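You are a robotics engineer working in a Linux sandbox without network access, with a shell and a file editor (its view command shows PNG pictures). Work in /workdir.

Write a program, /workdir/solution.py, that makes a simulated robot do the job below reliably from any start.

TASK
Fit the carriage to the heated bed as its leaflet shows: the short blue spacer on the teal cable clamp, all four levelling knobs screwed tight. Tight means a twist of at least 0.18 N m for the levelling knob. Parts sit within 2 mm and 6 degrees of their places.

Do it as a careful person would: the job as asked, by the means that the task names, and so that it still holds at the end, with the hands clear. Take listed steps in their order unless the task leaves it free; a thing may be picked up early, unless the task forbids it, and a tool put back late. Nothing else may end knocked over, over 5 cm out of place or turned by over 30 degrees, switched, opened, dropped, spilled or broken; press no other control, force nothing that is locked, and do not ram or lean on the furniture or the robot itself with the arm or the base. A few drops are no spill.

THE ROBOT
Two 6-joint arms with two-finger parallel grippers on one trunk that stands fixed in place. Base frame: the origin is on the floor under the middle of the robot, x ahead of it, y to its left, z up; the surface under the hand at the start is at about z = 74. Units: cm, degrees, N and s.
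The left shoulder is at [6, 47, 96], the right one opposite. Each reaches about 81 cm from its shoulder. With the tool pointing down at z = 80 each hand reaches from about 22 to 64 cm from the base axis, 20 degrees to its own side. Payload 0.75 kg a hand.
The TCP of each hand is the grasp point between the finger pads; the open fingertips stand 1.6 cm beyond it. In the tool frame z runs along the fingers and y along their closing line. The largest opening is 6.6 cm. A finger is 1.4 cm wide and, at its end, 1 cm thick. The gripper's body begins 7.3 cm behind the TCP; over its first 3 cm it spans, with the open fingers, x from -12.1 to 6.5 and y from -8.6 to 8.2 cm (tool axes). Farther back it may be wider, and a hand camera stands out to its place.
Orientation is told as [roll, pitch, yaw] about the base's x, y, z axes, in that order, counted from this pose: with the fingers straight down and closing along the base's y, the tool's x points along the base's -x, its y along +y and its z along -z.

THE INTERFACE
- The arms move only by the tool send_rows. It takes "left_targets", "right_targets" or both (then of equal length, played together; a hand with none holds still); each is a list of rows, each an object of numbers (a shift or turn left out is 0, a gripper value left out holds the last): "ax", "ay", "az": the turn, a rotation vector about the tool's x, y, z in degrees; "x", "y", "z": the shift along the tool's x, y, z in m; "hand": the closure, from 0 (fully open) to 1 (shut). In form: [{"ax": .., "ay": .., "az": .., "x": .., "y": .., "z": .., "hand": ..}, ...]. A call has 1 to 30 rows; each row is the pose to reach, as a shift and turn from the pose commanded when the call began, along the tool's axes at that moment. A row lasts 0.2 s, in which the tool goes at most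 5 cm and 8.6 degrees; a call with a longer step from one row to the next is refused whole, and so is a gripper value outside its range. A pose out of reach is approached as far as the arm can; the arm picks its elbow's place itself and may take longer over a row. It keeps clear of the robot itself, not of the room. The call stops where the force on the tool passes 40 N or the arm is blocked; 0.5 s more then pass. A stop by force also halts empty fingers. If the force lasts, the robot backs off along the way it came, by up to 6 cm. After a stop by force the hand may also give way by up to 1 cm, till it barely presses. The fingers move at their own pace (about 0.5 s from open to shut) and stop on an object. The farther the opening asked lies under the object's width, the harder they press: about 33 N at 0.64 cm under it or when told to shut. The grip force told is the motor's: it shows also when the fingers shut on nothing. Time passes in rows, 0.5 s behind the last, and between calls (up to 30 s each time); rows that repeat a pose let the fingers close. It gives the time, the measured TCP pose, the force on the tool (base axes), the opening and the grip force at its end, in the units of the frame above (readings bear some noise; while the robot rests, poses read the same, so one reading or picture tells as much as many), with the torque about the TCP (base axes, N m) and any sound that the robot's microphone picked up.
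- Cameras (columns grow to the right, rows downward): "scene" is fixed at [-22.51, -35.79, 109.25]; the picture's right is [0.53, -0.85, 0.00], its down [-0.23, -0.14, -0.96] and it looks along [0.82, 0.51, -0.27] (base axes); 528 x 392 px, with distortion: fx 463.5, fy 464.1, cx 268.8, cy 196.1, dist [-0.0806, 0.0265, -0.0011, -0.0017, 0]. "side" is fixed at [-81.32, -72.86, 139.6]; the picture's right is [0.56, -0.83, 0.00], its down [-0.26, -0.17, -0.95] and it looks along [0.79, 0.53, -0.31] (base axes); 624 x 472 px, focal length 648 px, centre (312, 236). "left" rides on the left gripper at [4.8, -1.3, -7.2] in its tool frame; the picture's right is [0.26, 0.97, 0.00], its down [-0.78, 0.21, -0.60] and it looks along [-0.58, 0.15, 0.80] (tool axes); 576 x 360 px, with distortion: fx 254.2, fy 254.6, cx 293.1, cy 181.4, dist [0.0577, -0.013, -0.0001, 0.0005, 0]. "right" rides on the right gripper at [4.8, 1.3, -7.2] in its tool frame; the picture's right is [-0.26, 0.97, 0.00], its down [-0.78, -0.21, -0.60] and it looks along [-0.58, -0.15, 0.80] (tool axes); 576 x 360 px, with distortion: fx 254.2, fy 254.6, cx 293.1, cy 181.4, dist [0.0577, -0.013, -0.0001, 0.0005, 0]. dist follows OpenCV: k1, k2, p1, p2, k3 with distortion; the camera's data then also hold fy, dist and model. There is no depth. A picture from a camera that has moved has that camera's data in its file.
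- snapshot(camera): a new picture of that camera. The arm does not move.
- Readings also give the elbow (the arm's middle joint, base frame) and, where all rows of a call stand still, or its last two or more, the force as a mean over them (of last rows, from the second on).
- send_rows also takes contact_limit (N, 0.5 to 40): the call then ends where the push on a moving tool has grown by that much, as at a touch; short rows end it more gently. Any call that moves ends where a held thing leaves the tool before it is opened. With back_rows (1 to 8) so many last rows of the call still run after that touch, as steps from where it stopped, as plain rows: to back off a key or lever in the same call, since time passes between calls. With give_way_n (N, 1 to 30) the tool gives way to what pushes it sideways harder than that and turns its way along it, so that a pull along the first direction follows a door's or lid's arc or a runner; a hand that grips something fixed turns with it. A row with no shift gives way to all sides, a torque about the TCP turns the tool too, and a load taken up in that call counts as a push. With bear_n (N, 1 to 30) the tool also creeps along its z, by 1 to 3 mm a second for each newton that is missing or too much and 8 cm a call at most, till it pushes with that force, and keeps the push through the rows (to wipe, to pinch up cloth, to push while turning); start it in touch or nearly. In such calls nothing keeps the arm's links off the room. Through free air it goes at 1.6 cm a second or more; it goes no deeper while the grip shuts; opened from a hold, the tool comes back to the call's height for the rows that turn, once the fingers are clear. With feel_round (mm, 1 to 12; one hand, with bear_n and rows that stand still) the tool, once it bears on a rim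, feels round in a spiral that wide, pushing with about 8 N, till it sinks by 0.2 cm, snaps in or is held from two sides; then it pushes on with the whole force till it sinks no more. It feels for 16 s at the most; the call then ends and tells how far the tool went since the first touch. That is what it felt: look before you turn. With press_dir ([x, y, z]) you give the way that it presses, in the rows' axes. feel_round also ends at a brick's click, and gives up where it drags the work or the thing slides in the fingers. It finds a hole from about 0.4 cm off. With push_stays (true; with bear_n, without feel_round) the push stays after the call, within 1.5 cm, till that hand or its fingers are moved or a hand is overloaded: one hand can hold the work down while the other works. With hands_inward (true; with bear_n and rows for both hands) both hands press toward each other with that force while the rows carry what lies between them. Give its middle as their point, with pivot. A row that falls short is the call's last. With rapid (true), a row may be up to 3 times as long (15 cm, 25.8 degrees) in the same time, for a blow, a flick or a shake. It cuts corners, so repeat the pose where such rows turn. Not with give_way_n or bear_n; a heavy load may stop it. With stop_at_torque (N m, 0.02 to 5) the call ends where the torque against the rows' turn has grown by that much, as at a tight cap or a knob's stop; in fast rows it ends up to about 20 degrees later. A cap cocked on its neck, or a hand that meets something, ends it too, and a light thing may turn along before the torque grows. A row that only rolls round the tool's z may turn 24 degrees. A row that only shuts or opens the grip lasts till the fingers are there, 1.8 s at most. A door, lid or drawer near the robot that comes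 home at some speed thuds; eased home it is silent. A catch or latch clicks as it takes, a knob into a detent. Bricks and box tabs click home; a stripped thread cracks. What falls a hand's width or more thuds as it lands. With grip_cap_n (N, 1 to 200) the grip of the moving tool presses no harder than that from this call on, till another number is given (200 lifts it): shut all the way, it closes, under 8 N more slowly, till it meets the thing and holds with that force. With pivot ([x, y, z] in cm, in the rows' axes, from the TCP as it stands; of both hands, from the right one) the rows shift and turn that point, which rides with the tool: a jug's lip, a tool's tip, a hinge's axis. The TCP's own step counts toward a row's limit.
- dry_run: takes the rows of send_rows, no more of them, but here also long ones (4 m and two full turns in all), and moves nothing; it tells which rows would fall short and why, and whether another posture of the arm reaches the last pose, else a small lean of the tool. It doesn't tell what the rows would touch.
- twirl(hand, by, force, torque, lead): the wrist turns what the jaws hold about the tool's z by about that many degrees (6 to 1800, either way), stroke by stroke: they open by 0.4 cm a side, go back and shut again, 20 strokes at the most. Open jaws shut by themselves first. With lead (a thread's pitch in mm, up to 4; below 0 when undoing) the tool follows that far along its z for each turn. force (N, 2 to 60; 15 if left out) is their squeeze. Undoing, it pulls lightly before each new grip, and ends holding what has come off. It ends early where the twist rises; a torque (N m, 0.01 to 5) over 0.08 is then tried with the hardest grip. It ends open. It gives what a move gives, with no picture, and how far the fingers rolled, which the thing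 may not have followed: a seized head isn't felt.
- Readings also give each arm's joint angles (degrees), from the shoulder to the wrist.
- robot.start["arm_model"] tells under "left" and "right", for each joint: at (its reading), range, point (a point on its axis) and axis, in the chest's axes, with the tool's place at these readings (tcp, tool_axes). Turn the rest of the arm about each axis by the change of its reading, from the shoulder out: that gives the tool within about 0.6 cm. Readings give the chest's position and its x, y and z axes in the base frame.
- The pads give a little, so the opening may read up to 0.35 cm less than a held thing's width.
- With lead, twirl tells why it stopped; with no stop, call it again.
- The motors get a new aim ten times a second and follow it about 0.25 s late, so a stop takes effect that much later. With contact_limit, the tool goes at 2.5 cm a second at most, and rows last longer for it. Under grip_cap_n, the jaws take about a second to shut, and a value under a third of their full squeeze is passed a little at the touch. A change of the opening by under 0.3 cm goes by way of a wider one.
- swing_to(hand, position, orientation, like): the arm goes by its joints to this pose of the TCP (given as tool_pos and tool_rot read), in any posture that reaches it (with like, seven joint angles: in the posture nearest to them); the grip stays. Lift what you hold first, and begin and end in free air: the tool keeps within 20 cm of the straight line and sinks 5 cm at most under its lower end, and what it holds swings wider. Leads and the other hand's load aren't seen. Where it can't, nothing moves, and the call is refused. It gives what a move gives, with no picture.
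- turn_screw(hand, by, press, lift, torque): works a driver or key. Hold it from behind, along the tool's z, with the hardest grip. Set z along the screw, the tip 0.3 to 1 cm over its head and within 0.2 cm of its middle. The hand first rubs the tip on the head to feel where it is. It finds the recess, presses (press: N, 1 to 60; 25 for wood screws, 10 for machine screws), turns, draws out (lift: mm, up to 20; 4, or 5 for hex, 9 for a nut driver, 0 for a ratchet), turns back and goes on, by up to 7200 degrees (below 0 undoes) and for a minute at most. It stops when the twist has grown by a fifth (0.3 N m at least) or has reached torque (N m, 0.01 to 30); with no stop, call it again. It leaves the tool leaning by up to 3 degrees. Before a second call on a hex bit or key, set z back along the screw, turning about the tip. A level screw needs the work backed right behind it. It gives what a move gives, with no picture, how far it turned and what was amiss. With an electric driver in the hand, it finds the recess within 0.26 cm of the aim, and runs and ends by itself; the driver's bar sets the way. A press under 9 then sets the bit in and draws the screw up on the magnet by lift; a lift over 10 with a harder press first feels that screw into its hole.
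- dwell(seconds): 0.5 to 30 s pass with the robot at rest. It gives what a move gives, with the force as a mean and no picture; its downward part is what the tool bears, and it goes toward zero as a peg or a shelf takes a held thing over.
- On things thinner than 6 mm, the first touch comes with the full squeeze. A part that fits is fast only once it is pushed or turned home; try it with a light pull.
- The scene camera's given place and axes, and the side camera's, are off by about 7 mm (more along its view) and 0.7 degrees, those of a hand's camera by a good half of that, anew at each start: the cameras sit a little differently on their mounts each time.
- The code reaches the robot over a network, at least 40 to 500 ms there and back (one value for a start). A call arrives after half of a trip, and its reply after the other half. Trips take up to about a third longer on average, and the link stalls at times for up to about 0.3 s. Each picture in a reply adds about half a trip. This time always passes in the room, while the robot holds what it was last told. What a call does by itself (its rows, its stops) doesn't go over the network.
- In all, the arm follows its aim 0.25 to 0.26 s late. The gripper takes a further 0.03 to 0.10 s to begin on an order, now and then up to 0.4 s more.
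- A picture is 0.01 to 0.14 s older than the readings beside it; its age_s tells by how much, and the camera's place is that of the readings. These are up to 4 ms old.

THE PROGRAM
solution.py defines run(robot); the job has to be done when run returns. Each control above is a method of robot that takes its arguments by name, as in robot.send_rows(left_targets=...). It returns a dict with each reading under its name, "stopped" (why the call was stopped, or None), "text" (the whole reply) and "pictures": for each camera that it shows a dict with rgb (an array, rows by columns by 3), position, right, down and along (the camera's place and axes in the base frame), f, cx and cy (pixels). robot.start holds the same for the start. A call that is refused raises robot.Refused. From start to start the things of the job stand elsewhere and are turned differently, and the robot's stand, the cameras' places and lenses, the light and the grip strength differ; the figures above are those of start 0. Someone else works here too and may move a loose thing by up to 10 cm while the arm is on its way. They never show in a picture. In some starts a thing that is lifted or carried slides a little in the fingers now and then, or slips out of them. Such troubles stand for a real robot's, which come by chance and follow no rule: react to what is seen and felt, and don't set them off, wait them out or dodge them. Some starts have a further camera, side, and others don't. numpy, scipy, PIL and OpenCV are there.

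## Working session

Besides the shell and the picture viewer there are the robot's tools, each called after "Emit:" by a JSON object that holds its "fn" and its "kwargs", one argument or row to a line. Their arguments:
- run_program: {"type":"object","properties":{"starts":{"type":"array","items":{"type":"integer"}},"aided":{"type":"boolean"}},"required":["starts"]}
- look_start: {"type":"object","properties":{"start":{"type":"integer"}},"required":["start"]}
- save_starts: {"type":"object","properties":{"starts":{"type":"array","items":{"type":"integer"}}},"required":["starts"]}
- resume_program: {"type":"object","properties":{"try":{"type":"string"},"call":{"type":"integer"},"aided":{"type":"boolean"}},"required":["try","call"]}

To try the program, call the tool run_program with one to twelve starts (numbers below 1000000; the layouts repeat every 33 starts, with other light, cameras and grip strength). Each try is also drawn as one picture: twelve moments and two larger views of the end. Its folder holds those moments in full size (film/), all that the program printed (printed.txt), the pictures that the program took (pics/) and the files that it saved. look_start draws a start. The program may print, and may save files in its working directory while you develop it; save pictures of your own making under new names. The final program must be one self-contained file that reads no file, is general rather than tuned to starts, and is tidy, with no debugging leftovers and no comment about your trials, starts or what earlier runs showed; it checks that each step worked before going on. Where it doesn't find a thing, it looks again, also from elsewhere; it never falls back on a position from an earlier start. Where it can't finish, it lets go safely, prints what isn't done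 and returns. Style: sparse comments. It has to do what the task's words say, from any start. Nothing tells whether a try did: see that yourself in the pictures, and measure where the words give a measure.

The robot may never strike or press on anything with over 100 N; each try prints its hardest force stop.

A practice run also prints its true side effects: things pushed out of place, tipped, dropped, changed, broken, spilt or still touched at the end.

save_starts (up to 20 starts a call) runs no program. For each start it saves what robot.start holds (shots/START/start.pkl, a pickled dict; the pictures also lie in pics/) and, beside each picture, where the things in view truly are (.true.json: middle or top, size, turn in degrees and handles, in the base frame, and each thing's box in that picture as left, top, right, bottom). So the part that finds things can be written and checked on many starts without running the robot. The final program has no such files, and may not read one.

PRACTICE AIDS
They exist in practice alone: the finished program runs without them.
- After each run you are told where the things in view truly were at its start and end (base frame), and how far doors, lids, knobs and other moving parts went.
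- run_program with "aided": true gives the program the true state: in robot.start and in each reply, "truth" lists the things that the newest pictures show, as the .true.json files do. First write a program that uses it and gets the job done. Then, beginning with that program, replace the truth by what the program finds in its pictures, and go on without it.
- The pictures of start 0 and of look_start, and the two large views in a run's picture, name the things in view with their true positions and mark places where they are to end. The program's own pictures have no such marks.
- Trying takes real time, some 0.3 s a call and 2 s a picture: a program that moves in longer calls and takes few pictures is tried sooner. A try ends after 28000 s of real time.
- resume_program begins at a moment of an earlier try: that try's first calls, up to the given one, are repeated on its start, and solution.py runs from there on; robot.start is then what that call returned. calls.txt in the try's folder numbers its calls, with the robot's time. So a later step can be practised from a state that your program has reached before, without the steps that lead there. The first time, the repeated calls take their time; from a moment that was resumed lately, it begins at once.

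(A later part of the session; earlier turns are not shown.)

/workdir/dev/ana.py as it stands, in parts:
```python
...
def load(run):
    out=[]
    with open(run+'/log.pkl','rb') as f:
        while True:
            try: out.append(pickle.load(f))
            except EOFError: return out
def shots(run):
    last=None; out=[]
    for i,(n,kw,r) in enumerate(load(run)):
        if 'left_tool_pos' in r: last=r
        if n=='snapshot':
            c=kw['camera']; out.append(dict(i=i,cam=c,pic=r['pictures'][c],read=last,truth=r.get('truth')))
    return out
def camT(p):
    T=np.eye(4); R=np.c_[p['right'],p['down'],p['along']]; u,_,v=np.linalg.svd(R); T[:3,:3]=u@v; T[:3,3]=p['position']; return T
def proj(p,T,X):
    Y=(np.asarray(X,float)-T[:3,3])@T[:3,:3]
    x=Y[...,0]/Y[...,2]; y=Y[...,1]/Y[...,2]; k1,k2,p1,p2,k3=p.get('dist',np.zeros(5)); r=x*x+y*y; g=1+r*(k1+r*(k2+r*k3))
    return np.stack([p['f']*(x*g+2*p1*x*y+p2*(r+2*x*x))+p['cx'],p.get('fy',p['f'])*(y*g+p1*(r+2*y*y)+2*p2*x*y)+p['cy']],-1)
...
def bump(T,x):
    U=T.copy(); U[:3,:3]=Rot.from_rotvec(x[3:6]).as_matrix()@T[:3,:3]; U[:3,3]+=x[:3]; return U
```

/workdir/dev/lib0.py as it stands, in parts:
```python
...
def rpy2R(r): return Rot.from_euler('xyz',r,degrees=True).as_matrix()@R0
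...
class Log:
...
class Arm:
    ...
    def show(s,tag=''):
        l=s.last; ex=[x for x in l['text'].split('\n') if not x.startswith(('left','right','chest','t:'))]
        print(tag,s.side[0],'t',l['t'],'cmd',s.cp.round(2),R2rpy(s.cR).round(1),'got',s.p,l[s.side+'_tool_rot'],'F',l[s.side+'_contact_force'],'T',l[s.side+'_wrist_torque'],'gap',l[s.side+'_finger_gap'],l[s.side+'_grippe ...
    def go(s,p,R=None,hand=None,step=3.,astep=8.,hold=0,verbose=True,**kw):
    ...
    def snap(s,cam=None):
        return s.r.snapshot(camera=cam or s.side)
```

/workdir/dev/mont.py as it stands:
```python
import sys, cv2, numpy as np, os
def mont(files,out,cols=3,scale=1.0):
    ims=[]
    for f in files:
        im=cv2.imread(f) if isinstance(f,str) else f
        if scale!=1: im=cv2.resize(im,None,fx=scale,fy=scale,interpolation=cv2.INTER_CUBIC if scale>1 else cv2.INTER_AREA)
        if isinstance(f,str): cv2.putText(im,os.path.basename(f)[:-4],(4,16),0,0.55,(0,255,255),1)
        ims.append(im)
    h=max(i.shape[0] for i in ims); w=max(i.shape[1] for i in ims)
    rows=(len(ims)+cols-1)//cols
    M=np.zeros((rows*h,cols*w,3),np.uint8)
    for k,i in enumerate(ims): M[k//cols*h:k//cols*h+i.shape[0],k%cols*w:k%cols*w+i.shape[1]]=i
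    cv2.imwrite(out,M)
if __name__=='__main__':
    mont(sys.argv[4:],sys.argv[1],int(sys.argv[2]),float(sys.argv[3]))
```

View /workdir/tmp/m.png

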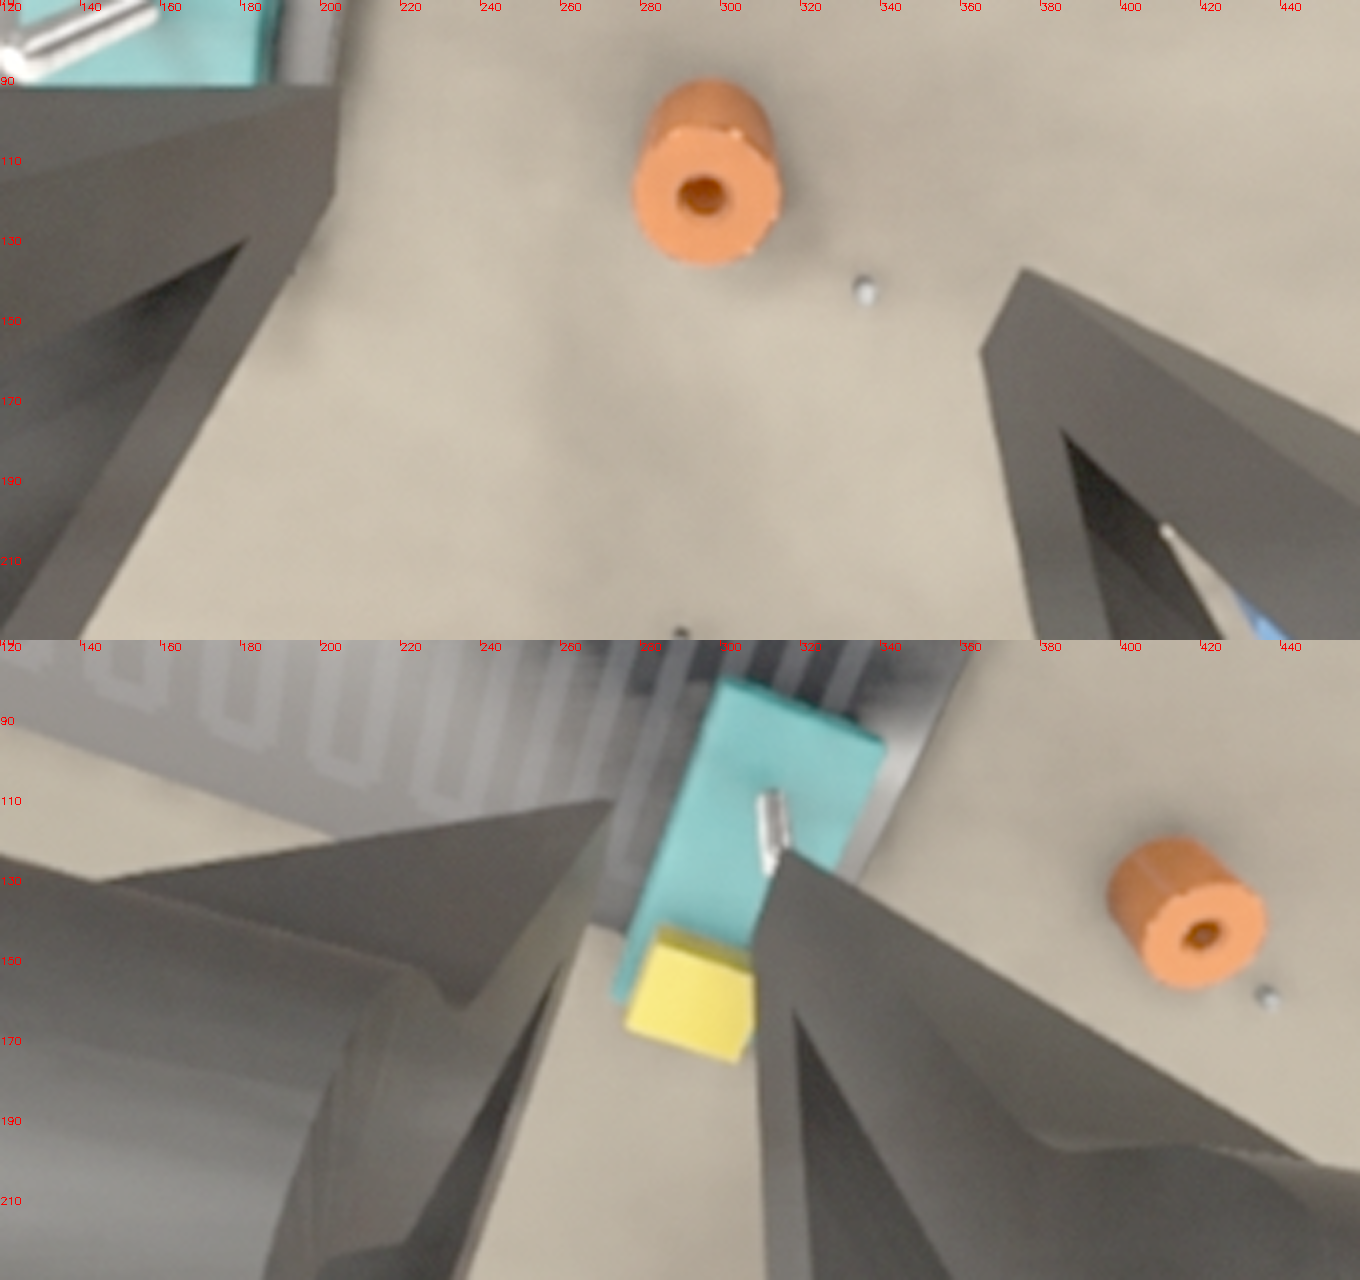

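```bash
cd /workdir; cat > tmp/fing.py <<'E'
import sys; sys.path.insert(0,'dev')
from ana import *
from scipy.optimize import least_squares
from scipy.sparse import lil_matrix
def samp(img,uv):
    sh=uv.shape[:-1]; u=uv.reshape(-1,2).astype(np.float32); n=len(u); pad=(-n)%1000
    u=np.r_[u,np.zeros((pad,2),np.float32)].reshape(-1,1000,2)
    o=cv2.remap(img,u,None,cv2.INTER_LINEAR,borderMode=cv2.BORDER_REPLICATE)
    return o.reshape((-1,)+img.shape[2:])[:n].reshape(sh+img.shape[2:])
def model(q,g):
    w,zt,y0,a,b,c,d=q
    P=[];Q=[];O=[]
    for s in (-1,1):
        y=s*(g/2+y0)
        for x in np.linspace(-.7,.7,6)*w: P.append([x,y,zt]); Q.append([1,0,0]); O.append([0,-s,.3])
        for L in np.linspace(.2,3.0,12):
            P.append([-w-a*L,y+s*d*L,zt-L]); Q.append([-a,s*d,-1]); O.append([-1,-s,0])
            P.append([w+b*L,y+s*c*L,zt-L]); Q.append([b,s*c,-1]); O.append([1,0,1])
    return np.array(P),np.array(Q),np.array(O)
def nominal(c):
    s=1 if c=='left' else -1
    R=np.array([[.256*s,.9665,0],[-.776,.2055*s,-.5965],[-.5765,.153*s,.8025]]).T
    u,_,v=np.linalg.svd(R); T=np.eye(4); T[:3,:3]=u@v; T[:3,3]=[4.8,-1.3*s,-7.2]; return T
def normals(p,T,P,Q,O):
    uv=proj(p,T,P); t=proj(p,T,P+.01*Q)-uv; t/=np.linalg.norm(t,axis=1)[:,None]; n=np.c_[t[:,1],-t[:,0]]
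    n*=np.sign(((proj(p,T,P+.01*O)-uv)*n).sum(1))[:,None]; return uv,n
def trace(G,uv,n,W):
    t=np.arange(-W-1,W+1.01,.25)
    pr=samp(G,uv[:,None]+t[None,:,None]*n[:,None]); g=pr[:,8:]-pr[:,:-8]; tt=t[4:-4]
    g=cv2.GaussianBlur(g,(7,1),1.5)
    k=np.clip(g.argmax(1),1,g.shape[1]-2); i=np.arange(len(k)); a,b,c=g[i,k-1],g[i,k],g[i,k+1]
    off=tt[k]+.25*np.clip(.5*(a-c)/np.minimum(a-2*b+c,-1e-6),-1,1)
    return uv+off[:,None]*n, b>10
if __name__=='__main__':
    p=shots('runs/004_start0')[0]['pic']
    obs=[(6.58,[(204.3,91.3),(203,118),(375.5,136.3),(364.8,158)],[(120,91.3),(139.5,230),(460,178),(378.5,230)]),(1.61,[(273,109.5),None,(316,121.5),(307.5,146)],[(145,130),(236,230),(440,196),(311,230)])]
    def f(x):
        w,a,b,c=x[:4]; T=bump(nominal('left'),np.r_[x[4:7],0,0,0]); r=[]
        for g,cs,es in obs:
            for k,(s,e) in enumerate([(-1,1),(-1,-1),(1,1),(1,-1)]):
                P=np.array([e*w,s*g/2,1.6]); u=proj(p,T,P)
                if cs[k]: r+=list(u-cs[k])
                t=proj(p,T,P+2*np.array([b,s*c,-1] if e>0 else [-a,0,-1]))-u; t/=np.linalg.norm(t); d=es[k]-u; r.append(d[0]*t[1]-d[1]*t[0])
        return r
    s=least_squares(f,[.55,.2,.2,.4,0,0,0]); print(s.x.round(3).tolist(),s.fun.round(1))
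    w,a,b,c=s.x[:4]; q=np.array([w,1.6,0,a,b,c,0])
    pics=[]
    for st in range(33):
        d=pickle.load(open(f'shots/{st}/start.pkl','rb'))
        for c in ('left','right'): pics.append([d['pictures'][c],c,d[c+'_finger_gap']])
    X=np.zeros((len(pics),6)); Gs=[]
    for i,(p,c,g) in enumerate(pics):
        G=cv2.GaussianBlur(p['rgb'].astype(np.float32).mean(2),(0,0),.7); Gs.append(G)
        P,Q,O=model(q,g); T=nominal(c); uv,n=normals(p,T,P,Q,O)
        gr=np.stack(np.meshgrid(*[np.arange(-1.2,1.21,.1)]*3),-1).reshape(-1,3)
        U=proj(p,T,P[None]-gr[:,None]); sc=np.clip(samp(G,U+2.5*n)-samp(G,U-2.5*n),-10,30).mean(1); X[i,:3]=gr[sc.argmax()]
    for it,W in enumerate((5,3,2)):
        M=[]
        for i,(p,c,g) in enumerate(pics):
            uv,n=normals(p,bump(nominal(c),X[i]),*model(q,g)); m,ok=trace(Gs[i],uv,n,W); M.append((m,n,ok))
        def f(x):
            q=x[:7]; XX=x[7:].reshape(-1,6); r=[]
            for i,(p,c,g) in enumerate(pics):
                m,n,ok=M[i]; r.append(((proj(p,bump(nominal(c),XX[i]),model(q,g)[0])-m)*n).sum(1)*ok); r.append(XX[i]*np.r_[[.3/.4]*3,[.3/.006]*3])
            return np.concatenate(r)
        S=lil_matrix((66*66,7+66*6)); S[:,:7]=1
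        for i in range(66): S[i*66:(i+1)*66,7+6*i:13+6*i]=1
        s=least_squares(f,np.r_[q,X.ravel()],jac_sparsity=S,loss='cauchy',f_scale=.5,x_scale='jac',max_nfev=25); q=s.x[:7]; X=s.x[7:].reshape(-1,6)
        print(q.round(3).tolist(),np.median(np.abs(s.fun)))
    print('mean',X[::2].mean(0),X[1::2].mean(0),'std',X.std(0)*[1,1,1,57,57,57],np.abs(X).max(0)*[1,1,1,57,57,57]); print(X[:2]*[1,1,1,57,57,57])
    r=s.fun.reshape(66,66)[:,:60]; print(np.median(r[::2],0)); print(np.median(np.abs(r),1))
E
python3 tmp/fing.py
```

```text
[0.516, 0.154, 0.2, 0.443, -0.73, 0.358, -0.25] [ -2.7   0.1   0.4  -2.5   0.9  -0.1  -0.6  -0.5  -0.1  -1.1  -0.1  -2.7  -1.2   0.3   0.  -11.7  -2.2  -1.    0.3  -1.6  -1.7   5.6]
[0.529, 1.602, 0.0, 0.191, 0.196, 0.452, 0.016] 0.21463482166719014
[0.522, 1.594, 0.004, 0.245, 0.196, 0.451, 0.037] 0.1527567790542939
[0.527, 1.586, 0.0, 0.266, 0.196, 0.447, 0.052] 0.1322543644389594
mean [-0.35  0.07 -0.16  0.   -0.   -0.  ] [-0.43 -0.1   0.07 -0.   -0.   -0.  ] std [0.37 0.24 0.48 0.32 0.11 0.29] [1.09 0.83 1.04 0.94 0.35 1.07]
[[-0.7   0.31 -0.35  0.17 -0.07 -0.22]
 [-0.49 -0.22 -0.19  0.04 -0.09  0.07]]
[-0.25 -0.17 -0.15 -0.14 -0.08 -0.09 -0.16  0.01 -0.16 -0.16 -0.12 -0.1  -0.03 -0.05 -0.01 -0.05  0.    0.04  0.1   0.02  0.15  0.06  0.15  0.02  0.29  0.1   0.33  0.16  0.35  0.24  0.02  0.02  0.02
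  0.07  0.04  0.07  0.22  0.09  0.14  0.15  0.11  0.08  0.05  0.08 -0.01 -0.01 -0.05  0.01 -0.12 -0.08 -0.19 -0.1  -0.16 -0.12 -0.28 -0.18 -0.34 -0.24 -0.35 -0.28]
[0.09 0.15 0.12 0.23 0.12 0.12 0.08 0.09 0.15 0.15 0.09 0.38 0.12 0.25 0.12 0.16 0.1  0.13 0.11 0.09 0.1  0.26 0.11 0.28 0.15 0.12 0.13 0.25 0.11 0.1  0.1  0.09 0.1  0.13 0.15 0.3  0.11 0.17 0.09
 0.2  0.17 0.24 0.1  0.09 0.17 0.13 0.11 0.14 0.15 0.17 0.09 0.11 0.12 0.24 0.13 0.09 0.15 0.21 0.15 0.15 0.09 0.12 0.1  0.14 0.16 0.06]
```

```bash
cd /workdir; cat > tmp/bed.py <<'E'
import sys; sys.path.insert(0,'dev'); sys.path.insert(0,'tmp')
from ana import *
from fing import samp, normals
from scipy.optimize import least_squares
from scipy.sparse import lil_matrix
def rect(x0,x1,y0,y1,z,n,kind):
    P=[];Q=[];O=[];K=[]
    for f in (np.arange(n)+.5)/n*.84+.08:
        for p,q,o in (([x0,y0+f*(y1-y0),z],[0,1,0],[-1,0,0]),([x1,y0+f*(y1-y0),z],[0,1,0],[1,0,0]),([x0+f*(x1-x0),y0,z],[1,0,0],[0,-1,0]),([x0+f*(x1-x0),y1,z],[1,0,0],[0,1,0])):
            P.append(p);Q.append(q);O.append(o);K.append(kind)
    return [np.array(a,float) for a in (P,Q,O,K)]
def model(q):
    parts=[rect(-q[14],q[14],-9,9,0,30,0),rect(*q[0:4],0.02,6,1),rect(*q[4:9],8,2),rect(*q[9:14],6,3)]
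    P,Q,O,K=[np.concatenate(a) for a in zip(*parts)]
    return P,Q,O,K
def member(c,K):
    s=c.sum(-1)+30; r,g,b=[c[...,i]/s for i in range(3)]
    K=K[:,None]
    return np.where(K==0,np.clip((0.075-(r-b))/0.04,0,1),np.where(K==1,np.clip((r-b-.08)/.08,0,1),np.where(K==2,np.clip((g-r-.04)/.06,0,1),np.clip((g-b-.14)/.08,0,1))))
def trace(I,uv,n,K,W):
    t=np.arange(-W-3,W+3.01,.5); tg=np.c_[n[:,1],-n[:,0]]
    pr=sum(samp(I,uv[:,None]+t[None,:,None]*n[:,None]+s*tg[:,None]) for s in (-1,0,1))/3
    m=member(pr,K); d=np.linalg.norm(pr[:,7:-5]-pr[:,5:-7],axis=2); tt=t[6:-6]
    gate=np.where(K[:,None]<2,np.clip(m[:,:-12]-m[:,12:],0,1),m[:,:-12]*(pr[:,:-12].sum(-1)*0+1))
    sc=d*gate
    k=np.clip(sc.argmax(1),1,d.shape[1]-2); i=np.arange(len(k)); a,b,c=d[i,k-1],d[i,k],d[i,k+1]
    off=tt[k]+.5*np.clip(.5*(a-c)/np.minimum(a-2*b+c,-1e-6),-1,1)
    return uv+off[:,None]*n,(sc[i,k]>5)&(b>=a)&(b>=c)
def fmask(c):
    m=np.zeros((360,576),np.uint8)
    ps={'left':[[(0,91),(204,91),(203,118),(64,360),(0,360)],[(576,230),(376,136),(365,158),(402,360),(576,360)]],'right':[[(0,240),(212,143),(222,165),(180,360),(0,360)],[(576,105),(384,99),(384,125),(520,360),(576,360)]]}[c]
    for p in ps: cv2.fillPoly(m,[np.int32(p)],1)
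    m=cv2.dilate(m,np.ones((11,11),np.uint8)); m[:4]=m[-4:]=1; m[:,:4]=m[:,-4:]=1
    return m.astype(np.float32)
B=np.array([46.5,5.5,75.1])
S=shots('runs/004_start0'); S=S[:17]+S[24:31]
q=np.array([-.9,.9,-1.2,1.2,4.5,9.8,6,8.4,.6,8.1,9.8,6.2,8.2,1.4,9])
X=np.zeros((len(S),6)); Ts=[]
for s in S:
    T=camT(s['pic']); T[:3,3]-=B; s['T0']=T.copy(); s['I']=s['pic']['rgb'].astype(np.float32); s['M']=fmask(s['cam'])
    if s['cam']=='left':
        tcp=np.array(s['read']['left_tool_pos'])-B; r=Rot.from_rotvec([0,0,np.radians(-4.5)]).as_matrix(); T[:3,3]=tcp+r@(T[:3,3]-tcp); T[:3,:3]=r@T[:3,:3]
    Ts.append(T)
def measure(i,W):
    s=S[i]; P,Q,O,K=model(q); T=bump(Ts[i],X[i]); uv,n=normals(s['pic'],T,P,Q,O); m,ok=trace(s['I'],uv,n,K,W)
    ok&=(samp(s['M'],m)<.5)&(samp(s['M'],uv)<.5)&(((P-T[:3,3])@T[:3,2])>.55*np.linalg.norm(P-T[:3,3],axis=1))
    ok&=~((K==0)&(P[:,0]>4)&(P[:,1]>5))
    ok&=~((K==2)&(P[:,0]>7.8))
    ok&=~((K==0)&(((T[:3,3]-P)*O).sum(1)>0))
    return m,n,ok
for i,s in enumerate(S):
    for W in (16,12,8,5,3):
        m,n,ok=measure(i,W); P=model(q)[0]
        f=lambda x: np.r_[((proj(s['pic'],bump(Ts[i],x),P)-m)*n).sum(1)*ok,x*np.r_[[W/3]*3,[W*8]*3]]
        X[i]=least_squares(f,X[i],loss='cauchy',f_scale=W/3).x
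N=len(model(q)[0])
for W in (4,3,2,2):
    M=[measure(i,W) for i in range(len(S))]
    def f(x):
        P=model(x[:15])[0]; XX=x[15:].reshape(-1,6)
        return np.concatenate([np.r_[((proj(s['pic'],bump(Ts[i],XX[i]),P)-M[i][0])*M[i][1]).sum(1)*M[i][2],XX[i]*np.r_[[.1]*3,[2]*3]] for i,s in enumerate(S)])
    J=lil_matrix((len(S)*(N+6),15+6*len(S))); J[:,:15]=1
    for i in range(len(S)): J[i*(N+6):(i+1)*(N+6),15+6*i:21+6*i]=1
    r=least_squares(f,np.r_[q,X.ravel()],jac_sparsity=J,loss='cauchy',f_scale=.5,x_scale='jac',max_nfev=30); q=r.x[:15]; X=r.x[15:].reshape(-1,6)
    print(q.round(2).tolist(),np.median(np.abs(r.fun[r.fun!=0])))
ims=[]
for i,s in enumerate(S):
    T=bump(Ts[i],X[i]); s['T']=T; c=s['cam']
    print(c[0],s['read'][c+'_tool_pos'],s['read'][c+'_tool_rot'],'dp',T[:3,3]-s['T0'][:3,3],'dr',Rot.from_matrix(T[:3,:3]@s['T0'][:3,:3].T).as_rotvec(degrees=True),M[i][2].sum())
    im=cv2.resize(s['pic']['rgb'][:,:,::-1],None,fx=2,fy=2,interpolation=cv2.INTER_CUBIC)
    for u,ok in zip(proj(s['pic'],T,model(q)[0]),M[i][2]):
        if abs(u).max()<2000: cv2.circle(im,tuple(np.int32(u*2+1)),1,(0,255,0) if ok else (0,0,255),-1)
    for a in (-6,6):
        for b in (-7.2,7.2):
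            u=proj(s['pic'],T,[[a,b,0],[a,b,3.05]]); 
            if abs(u).max()<2000: cv2.line(im,*[tuple(np.int32(v*2+1)) for v in u],(255,0,255),1)
    ims.append(im[:480,200:1000])
pickle.dump([{k:s[k] for k in ('pic','T','T0','read','cam')} for s in S],open('tmp/bedfit.pkl','wb'))
mont([ims[k] for k in (1,4,9,11,18,20)],'tmp/m.png',2)
E
python3 tmp/bed.py
```

```text
[-0.92, 0.89, -1.22, 1.2, 4.53, -0.48, 6.0, 8.41, 0.6, 8.19, 9.76, 6.28, 8.12, 1.41, 8.99] 0.17867836028077966
[-0.92, 0.89, -1.22, 1.2, 4.53, -0.48, 6.0, 8.41, 0.6, 8.19, 9.76, 6.28, 8.12, 1.41, 8.99] 0.16625456511975606
[-0.92, 0.89, -1.22, 1.2, 4.53, -0.48, 6.0, 8.41, 0.6, 8.19, 9.76, 6.28, 8.12, 1.41, 8.99] 0.16568668186665142
[-0.92, 0.89, -1.22, 1.2, 4.53, -0.48, 6.0, 8.41, 0.6, 8.19, 9.76, 6.28, 8.12, 1.41, 8.99] 0.16568668186665142
l [46.07, 8.18, 92.01] [0.1, 0.0, 0.0] dp [0.52 0.19 0.51] dr [-2.42  1.19  4.98] 99
l [49.99, 7.89, 87.99] [0.2, 0.1, 0.2] dp [0.4  0.17 0.45] dr [-2.32  0.67  4.62] 84
l [51.94, 8.28, 87.85] [1.9, -13.3, -0.4] dp [-1.18  0.67  1.21] dr [-5.26 -1.77  3.73] 61
l [49.98, 9.93, 90.12] [0.1, 0.0, -40.1] dp [ 0.15 -0.01  0.27] dr [-2.84  0.55  4.95] 97
l [47.06, 8.29, 88.04] [-1.5, 1.7, -89.5] dp [-0.15 -0.16  0.13] dr [-2.63  0.92  5.18] 102
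l [46.06, 8.18, 88.04] [0.2, 2.4, -45.3] dp [ 0.52 -0.17  0.44] dr [-2.22  1.5   5.02] 86
l [46.96, 7.92, 89.96] [0.3, -0.2, 39.5] dp [0.56 0.38 0.53] dr [-1.95  1.37  5.01] 105
l [46.04, 8.28, 86.43] [1.2, -1.3, 89.9] dp [0.46 0.51 0.41] dr [-1.4   1.9   5.19] 72
l [45.98, 8.19, 86.55] [1.7, 0.0, 40.4] dp [0.63 0.43 0.55] dr [-2.03  1.36  5.28] 97
l [39.97, 12.86, 82.65] [1.4, 1.2, 0.4] dp [-0.39  0.57 -0.  ] dr [-3.38 -1.01  5.5 ] 65
l [45.91, 11.99, 84.15] [0.0, -0.2, 0.0] dp [0.48 0.16 0.36] dr [-2.55  0.64  5.87] 85
l [46.13, 6.13, 83.17] [0.1, -0.1, -0.1] dp [0.58 0.23 0.47] dr [-2.51  1.17  5.26] 96
l [51.81, 12.97, 82.69] [0.3, 0.3, -30.0] dp [-0.82 -1.67  0.66] dr [ 2.3  -2.65  8.41] 52
l [52.06, 12.93, 83.08] [0.1, 0.0, 29.6] dp [-1.05  0.79  0.86] dr [-4.12 -3.63  4.04] 58
l [52.12, 12.91, 83.1] [0.0, -0.1, 79.8] dp [-1.29  0.2   1.47] dr [-1.73 -3.74  3.9 ] 64
l [44.02, 10.49, 81.25] [1.5, -1.3, 79.9] dp [0.09 0.28 0.32] dr [-0.42  0.37  5.07] 35
l [43.89, 10.35, 85.95] [1.8, 1.5, 0.4] dp [0.58 0.2  0.43] dr [-2.5   1.    5.78] 87
r [41.79, -15.2, 90.68] [-1.5, 1.2, -20.6] dp [0.05 1.43 0.04] dr [-0.22 -0.18  0.29] 5
r [42.18, -0.09, 88.55] [0.1, -0.1, -0.6] dp [ 0.01 -0.27 -0.29] dr [-0.25 -0.98  0.77] 75
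r [44.87, -1.38, 85.54] [0.2, -0.3, 22.2] dp [ 0.7  -0.3  -0.24] dr [0.18 0.3  0.92] 72
r [44.72, -1.72, 83.81] [-1.0, 0.2, -37.3] dp [-0.03 -0.37 -0.22] dr [-0.07 -0.55  0.62] 43
r [48.73, -2.35, 87.15] [-1.5, -18.7, -7.7] dp [ 0.44 -0.17 -0.14] dr [-0.59  0.06  0.54] 48
l [40.17, 12.82, 84.28] [0.2, 0.3, 0.0] dp [-0.59  0.54 -0.26] dr [-3.26 -1.62  5.42] 68
l [40.56, 12.43, 78.84] [-0.2, -0.3, 0.0] dp [-0.06  0.46  0.09] dr [-3.16 -0.48  5.79] 55
```

View /workdir/tmp/m.png

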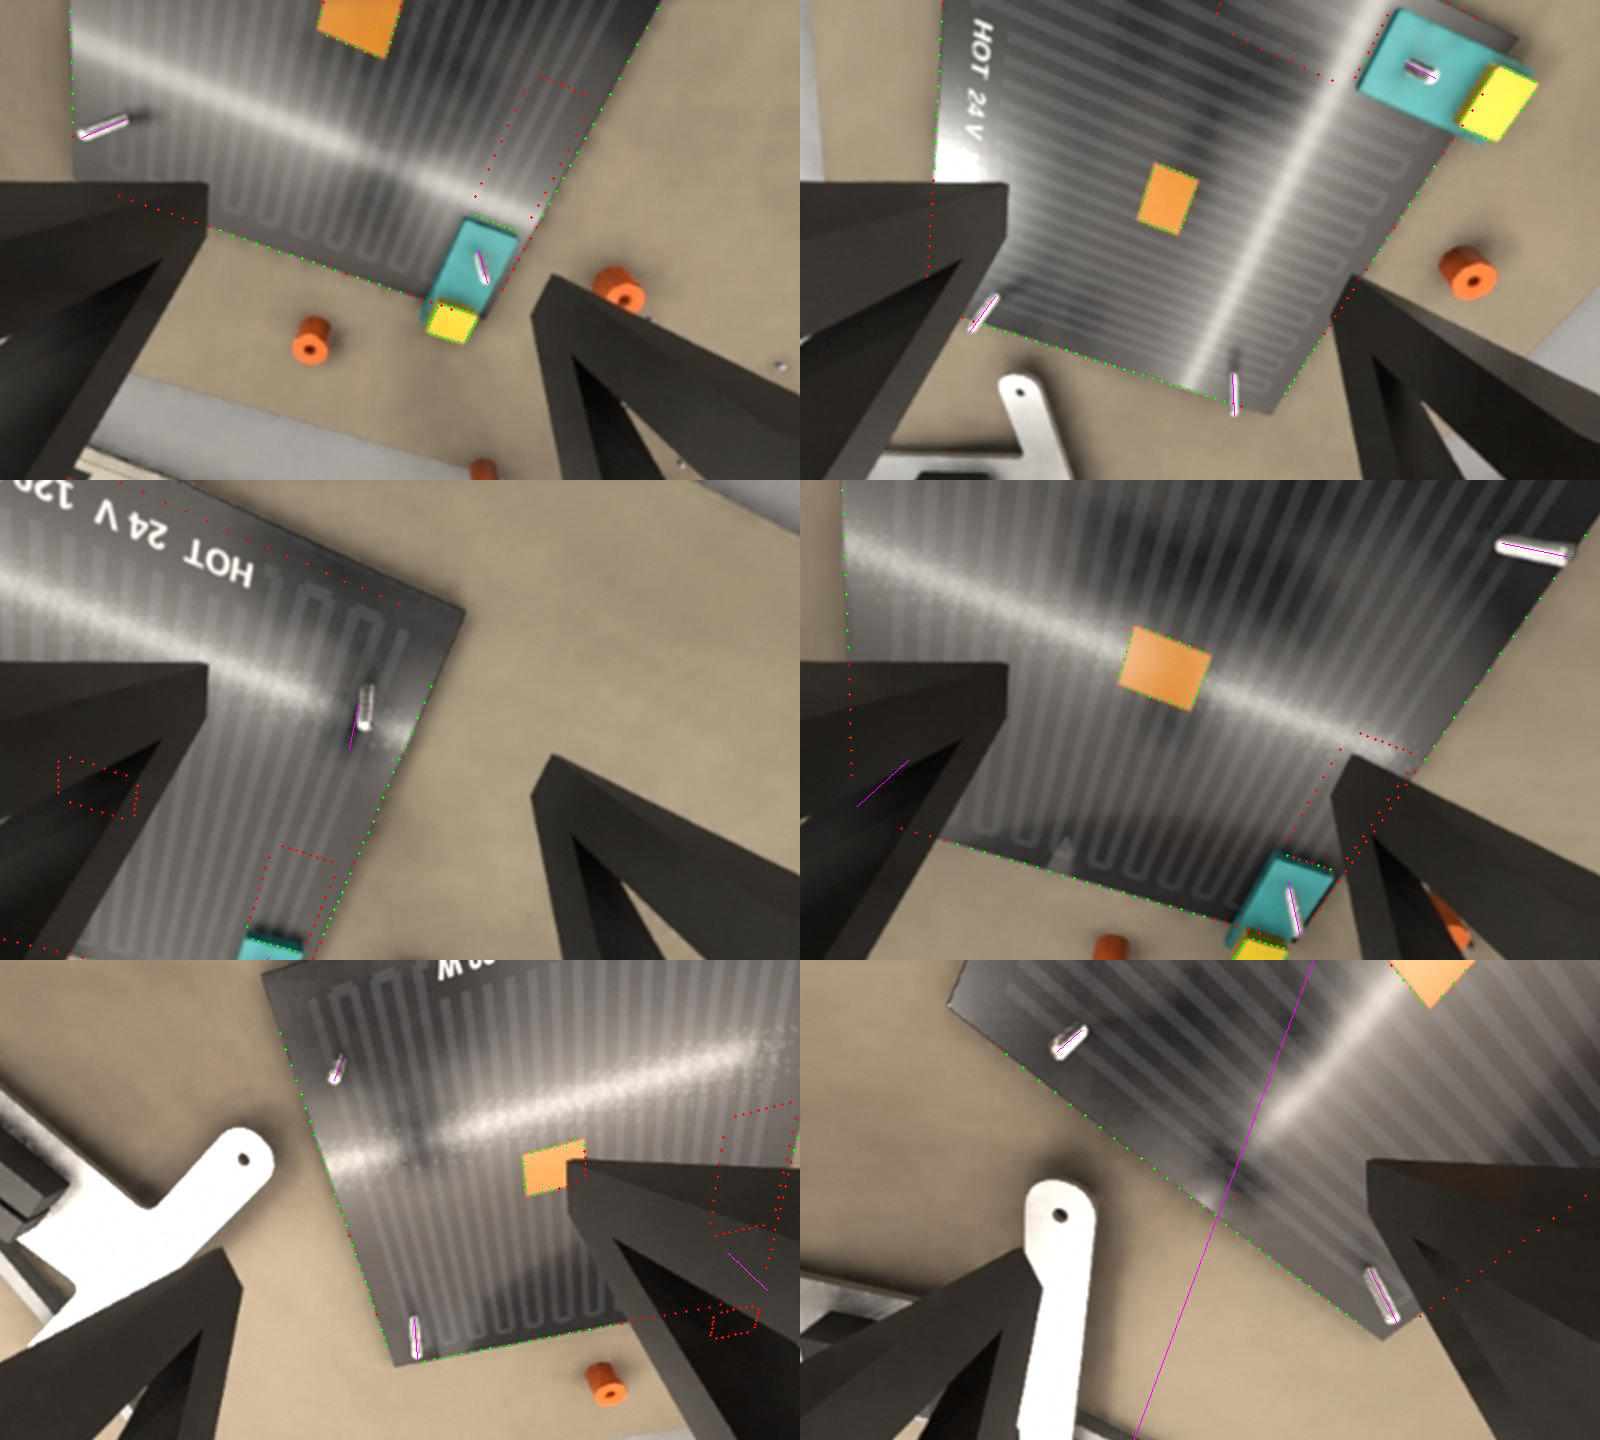

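```bash
cd /workdir; cat dev/lib0.py > solution.py; cat >> solution.py <<'E'
def run(robot):
    robot=Log(robot)
    L=Arm(robot,'left'); Rr=Arm(robot,'right')
    V=False
    Rr.go([33,-25,100],rpy2R([0,0,0]),verbose=V)
    def st(tag,p,**kw):
        L.go(p,verbose=V,**kw); l=L.last
        print(tag,'t%.1f'%l['t'],'cmd',(L.cp-c).round(2),'got',(L.p-c).round(2),l['left_tool_rot'],l['left_contact_force'],l['left_joint angles'])
        L.snap()
    c=np.array([46.,9.,84.])
    L.go(c+[0,0,6],rpy2R([0,0,0]),verbose=V)
    st('arr',c)
    st('hold',c,hold=4)
    L.last=robot.dwell(seconds=3); L.show('dwell')
    for ax in range(3):
        p=c.copy()
        for d in (.1,.1,.1,.2,.2,.3,-.1,-.1,-.1,-.2,-.2,-.3):
            p[ax]+=d; st('xyz'[ax],p)
E
```

```text
(no output)
```

Emit:
{"fn": "run_program", "kwargs": {
  "starts": [0]
}}

```text
start 0: the program ran to its end; ended at 73 s after 79 calls; force stops 0; side effects: none; picture: runs/005_start0/film.png
truly, at the start (base frame, cm): tall spacer middle [64.5, 18.8, 75.7], turned 18.0 degrees; tall spacer middle [59.0, 7.3, 75.7], turned 90.0 degrees; tall spacer middle [52.0, 18.9, 75.7], turned 91.0 degrees; short spacer middle [55.0, 29.6, 75.4], turned -34.0 degrees; bed carriage middle [40.6, -15.4, 76.7], turned 117.0 degrees; levelling knob middle [48.8, 38.3, 75.5], turned 53.0 degrees; levelling knob middle [57.0, 35.1, 75.5], turned -138.0 degrees; levelling knob middle [70.0, 32.5, 74.8], turned -86.0 degrees; levelling knob middle [36.2, 35.1, 75.5], turned -125.0 degrees; heated bed middle [46.9, 5.5, 76.5], turned -90.0 degrees; heated bed kit board middle [49.0, 5.5, 74.9], turned -90.0 degrees
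truly, at the end (base frame, cm): tall spacer middle [64.5, 18.8, 75.7], turned 18.0 degrees; tall spacer middle [59.0, 7.3, 75.7], turned 90.0 degrees; tall spacer middle [52.0, 18.9, 75.7], turned 91.0 degrees; short spacer middle [55.0, 29.6, 75.4], turned -34.0 degrees; bed carriage middle [40.6, -15.4, 76.7], turned 117.0 degrees; levelling knob middle [48.8, 38.3, 75.5], turned 53.0 degrees; levelling knob middle [57.0, 35.1, 75.5], turned -138.0 degrees; levelling knob middle [70.0, 32.5, 74.8], turned -86.0 degrees; levelling knob middle [36.2, 35.1, 75.5], turned -125.0 degrees; heated bed middle [46.9, 5.5, 76.5], turned -90.0 degrees; heated bed kit board middle [49.0, 5.5, 74.9], turned -90.0 degrees; heated bed leaflet middle [82.8, 3.5, 87.3], turned -102.0 degrees
58.4, 0.0, 74.5, 43.2]
y t40.7 cmd [0.  0.7 0. ] got [-0.33  0.9  -1.8 ] [1.3, 1.4, 0.1] [12.3, -11.8, -2.5] [43.1, 48.7, 0.0, 59.2, 0.0, 74.2, 43.1]
y t42.3 cmd [0. 1. 0.] got [-0.31  1.17 -1.79] [1.4, 1.5, 0.1] [12.7, -12.5, -2.4] [42.9, 48.2, 0.0, 59.9, 0.0, 73.9, 42.9]
y t44.0 cmd [0.  0.9 0. ] got [-0.29  1.17 -1.77] [1.3, 1.4, 0.1] [5.0, -3.8, -2.4] [42.9, 48.2, 0.0, 59.9, 0.0, 73.8, 42.9]
y t45.6 cmd [0.  0.8 0. ] got [-0.26  1.15 -1.67] [1.3, 1.4, 0.1] [-1.7, 0.8, -3.2] [42.8, 48.2, 0.0, 59.9, 0.0, 73.8, 42.9]
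y t47.3 cmd [0.  0.7 0. ] got [-0.2   1.08 -1.58] [1.1, 1.2, 0.1] [-3.6, 2.5, -3.7] [42.9, 48.1, 0.0, 59.7, 0.0, 73.8, 42.9]
y t48.9 cmd [0.  0.5 0. ] got [-0.12  0.84 -1.22] [0.9, 0.9, 0.0] [-3.9, 4.0, -2.9] [43.0, 48.1, 0.0, 59.1, 0.0, 74.1, 42.9]
y t50.5 cmd [0.  0.3 0. ] got [-0.08  0.65 -1.02] [0.7, 0.7, 0.0] [-5.8, 6.1, -3.2] [43.1, 48.1, 0.0, 58.7, 0.0, 74.2, 43.0]
y t52.2 cmd [0. 0. 0.] got [ 0.08  0.19 -0.37] [0.3, 0.3, 0.0] [-8.5, 8.1, -0.1] [43.3, 48.1, 0.0, 57.4, 0.0, 74.9, 43.3]
z t53.9 cmd [0.  0.  0.1] got [ 0.08  0.16 -0.32] [0.2, 0.3, 0.0] [-7.8, 8.0, -1.5] [43.4, 48.1, 0.0, 57.2, 0.0, 75.1, 43.3]
z t55.5 cmd [0.  0.  0.2] got [ 0.04  0.16 -0.25] [0.3, 0.3, 0.0] [-7.4, 6.2, -1.4] [43.4, 48.1, 0.0, 57.1, 0.0, 75.3, 43.3]
z t57.1 cmd [0.  0.  0.3] got [ 0.    0.18 -0.22] [0.4, 0.4, 0.0] [-6.3, 6.6, -0.4] [43.4, 48.1, 0.0, 57.0, 0.0, 75.4, 43.3]
z t58.7 cmd [0.  0.  0.5] got [-0.01  0.16 -0.2 ] [0.4, 0.5, 0.0] [-3.4, 4.2, -1.4] [43.4, 48.1, 0.0, 57.0, 0.0, 75.6, 43.3]
z t60.4 cmd [0.  0.  0.7] got [-0.08  0.24 -0.16] [0.6, 0.6, 0.0] [-5.6, 5.6, -2.4] [43.4, 48.1, 0.0, 56.9, 0.0, 75.9, 43.3]
z t62.0 cmd [0. 0. 1.] got [-0.06  0.19  0.  ] [0.7, 0.7, 0.0] [-6.2, 6.0, -2.8] [43.4, 48.1, 0.0, 56.6, 0.0, 76.3, 43.3]
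z t63.6 cmd [0.  0.  0.9] got [-0.04  0.17  0.05] [0.6, 0.6, 0.0] [-5.0, 4.7, -2.3] [43.4, 48.1, 0.0, 56.5, 0.0, 76.3, 43.3]
z t65.2 cmd [0.  0.  0.8] got [0.   0.14 0.11] [0.5, 0.6, 0.0] [-7.3, 7.1, -2.0] [43.4, 48.1, 0.0, 56.4, 0.0, 76.3, 43.3]
z t66.9 cmd [0.  0.  0.7] got [0.02 0.12 0.14] [0.5, 0.5, 0.0] [0.2, -0.7, -0.4] [43.4, 48.1, 0.0, 56.3, 0.0, 76.4, 43.3]
z t68.5 cmd [0.  0.  0.5] got [0.05 0.09 0.17] [0.4, 0.4, 0.0] [2.7, -1.2, 1.8] [43.4, 48.1, 0.0, 56.3, 0.0, 76.2, 43.3]
z t70.2 cmd [0.  0.  0.3] got [0.1  0.04 0.15] [0.2, 0.3, 0.0] [5.7, -5.1, 1.7] [43.4, 48.1, 0.0, 56.3, 0.0, 75.9, 43.3]
z t71.8 cmd [0. 0. 0.] got [ 0.16 -0.01  0.07] [0.1, 0.1, 0.0] [4.2, -3.5, 1.6] [43.4, 48.1, 0.0, 56.5, 0.0, 75.5, 43.3]
```

```bash
cd /workdir; head -20 runs/005_start0/printed.txt
```

```text
arr t6.3 cmd [0. 0. 0.] got [0.24 0.   0.54] [-0.3, -0.2, 0.0] [2.1, -1.5, 3.0] [43.3, 47.5, 0.0, 56.7, 0.1, 75.4, 43.3]
hold t8.8 cmd [0. 0. 0.] got [0.21 0.01 0.33] [-0.3, -0.2, 0.0] [1.2, -0.9, 3.4] [43.4, 47.6, 0.0, 56.9, 0.1, 75.2, 43.3]
dwell l t 13.2 cmd [46.  9. 84.] [0. 0. 0.] got [46.16  9.   84.18] [-0.2, -0.1, 0.0] F [-0.2, 0.3, 2.0] T [0.11, 0.16, -0.01] gap 6.6 0.1  
x t14.2 cmd [0.1 0.  0. ] got [0.15 0.01 0.16] [-0.1, -0.1, 0.0] [-5.6, 5.3, 1.0] [43.4, 47.7, 0.0, 57.0, 0.1, 75.1, 43.3]
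x t15.9 cmd [0.2 0.  0. ] got [0.21 0.01 0.09] [-0.1, -0.1, 0.0] [-11.0, 9.3, 0.3] [43.4, 48.0, 0.0, 56.8, 0.1, 75.2, 43.3]
x t17.6 cmd [0.3 0.  0. ] got [ 0.29 -0.07  0.1 ] [-0.1, -0.1, 0.0] [-10.9, 9.9, 0.2] [43.4, 48.2, 0.0, 56.3, 0.1, 75.5, 43.3]
x t19.2 cmd [0.5 0.  0. ] got [ 0.45 -0.06  0.13] [-0.1, -0.1, 0.1] [-11.3, 9.9, -0.2] [43.2, 48.5, 0.0, 55.7, 0.1, 75.8, 43.3]
x t20.9 cmd [0.7 0.  0. ] got [ 0.66 -0.07  0.18] [-0.1, -0.1, 0.1] [-10.8, 9.5, -0.1] [43.1, 48.8, 0.0, 55.0, 0.1, 76.1, 43.1]
x t22.6 cmd [1. 0. 0.] got [ 0.88 -0.14  0.06] [-0.1, -0.1, 0.1] [-11.9, 10.4, -0.7] [43.0, 49.5, 0.0, 53.8, 0.1, 76.6, 43.0]
x t24.2 cmd [0.9 0.  0. ] got [ 0.92 -0.13  0.07] [-0.1, -0.1, 0.1] [-8.6, 8.1, 0.9] [43.0, 49.6, 0.0, 53.7, 0.1, 76.6, 43.0]
x t25.9 cmd [0.8 0.  0. ] got [ 0.93 -0.12  0.06] [-0.1, -0.1, 0.1] [2.9, -2.8, 1.7] [43.0, 49.6, 0.0, 53.7, 0.1, 76.6, 43.0]
x t27.5 cmd [0.7 0.  0. ] got [ 0.85 -0.05 -0.08] [0.1, 0.1, 0.1] [4.4, -3.6, 2.9] [43.0, 49.6, 0.0, 54.0, 0.1, 76.6, 43.0]
x t29.2 cmd [0.5 0.  0. ] got [ 0.67  0.08 -0.42] [0.3, 0.4, 0.0] [6.7, -5.8, 1.6] [43.0, 49.6, 0.0, 54.6, 0.1, 76.3, 43.0]
x t30.8 cmd [0.3 0.  0. ] got [ 0.43  0.19 -0.81] [0.6, 0.7, 0.0] [8.3, -7.4, -0.1] [43.1, 49.6, 0.0, 55.4, 0.1, 76.0, 43.0]
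x t32.4 cmd [0. 0. 0.] got [ 0.08  0.27 -1.23] [0.9, 1.0, 0.0] [9.7, -8.8, -0.7] [43.2, 49.5, 0.0, 56.4, 0.1, 75.5, 43.2]
y t34.1 cmd [0.  0.1 0. ] got [ 0.02  0.29 -1.32] [1.0, 1.1, 0.0] [8.9, -8.5, -0.8] [43.3, 49.5, 0.0, 56.6, 0.0, 75.5, 43.2]
y t35.8 cmd [0.  0.2 0. ] got [-0.15  0.46 -1.66] [1.2, 1.3, 0.0] [10.6, -10.1, -2.0] [43.3, 49.4, 0.0, 57.4, 0.0, 75.0, 43.2]
y t37.4 cmd [0.  0.3 0. ] got [-0.21  0.5  -1.76] [1.3, 1.4, 0.0] [11.3, -10.1, -2.0] [43.3, 49.4, 0.0, 57.7, 0.0, 74.9, 43.2]
y t39.0 cmd [0.  0.5 0. ] got [-0.29  0.67 -1.87] [1.4, 1.5, 0.1] [11.6, -11.2, -2.5] [43.2, 49.1, 0.0, 58.4, 0.0, 74.5, 43.2]
y t40.7 cmd [0.  0.7 0. ] got [-0.33  0.9  -1.8 ] [1.3, 1.4, 0.1] [12.3, -11.8, -2.5] [43.1, 48.7, 0.0, 59.2, 0.0, 74.2, 43.1]
```

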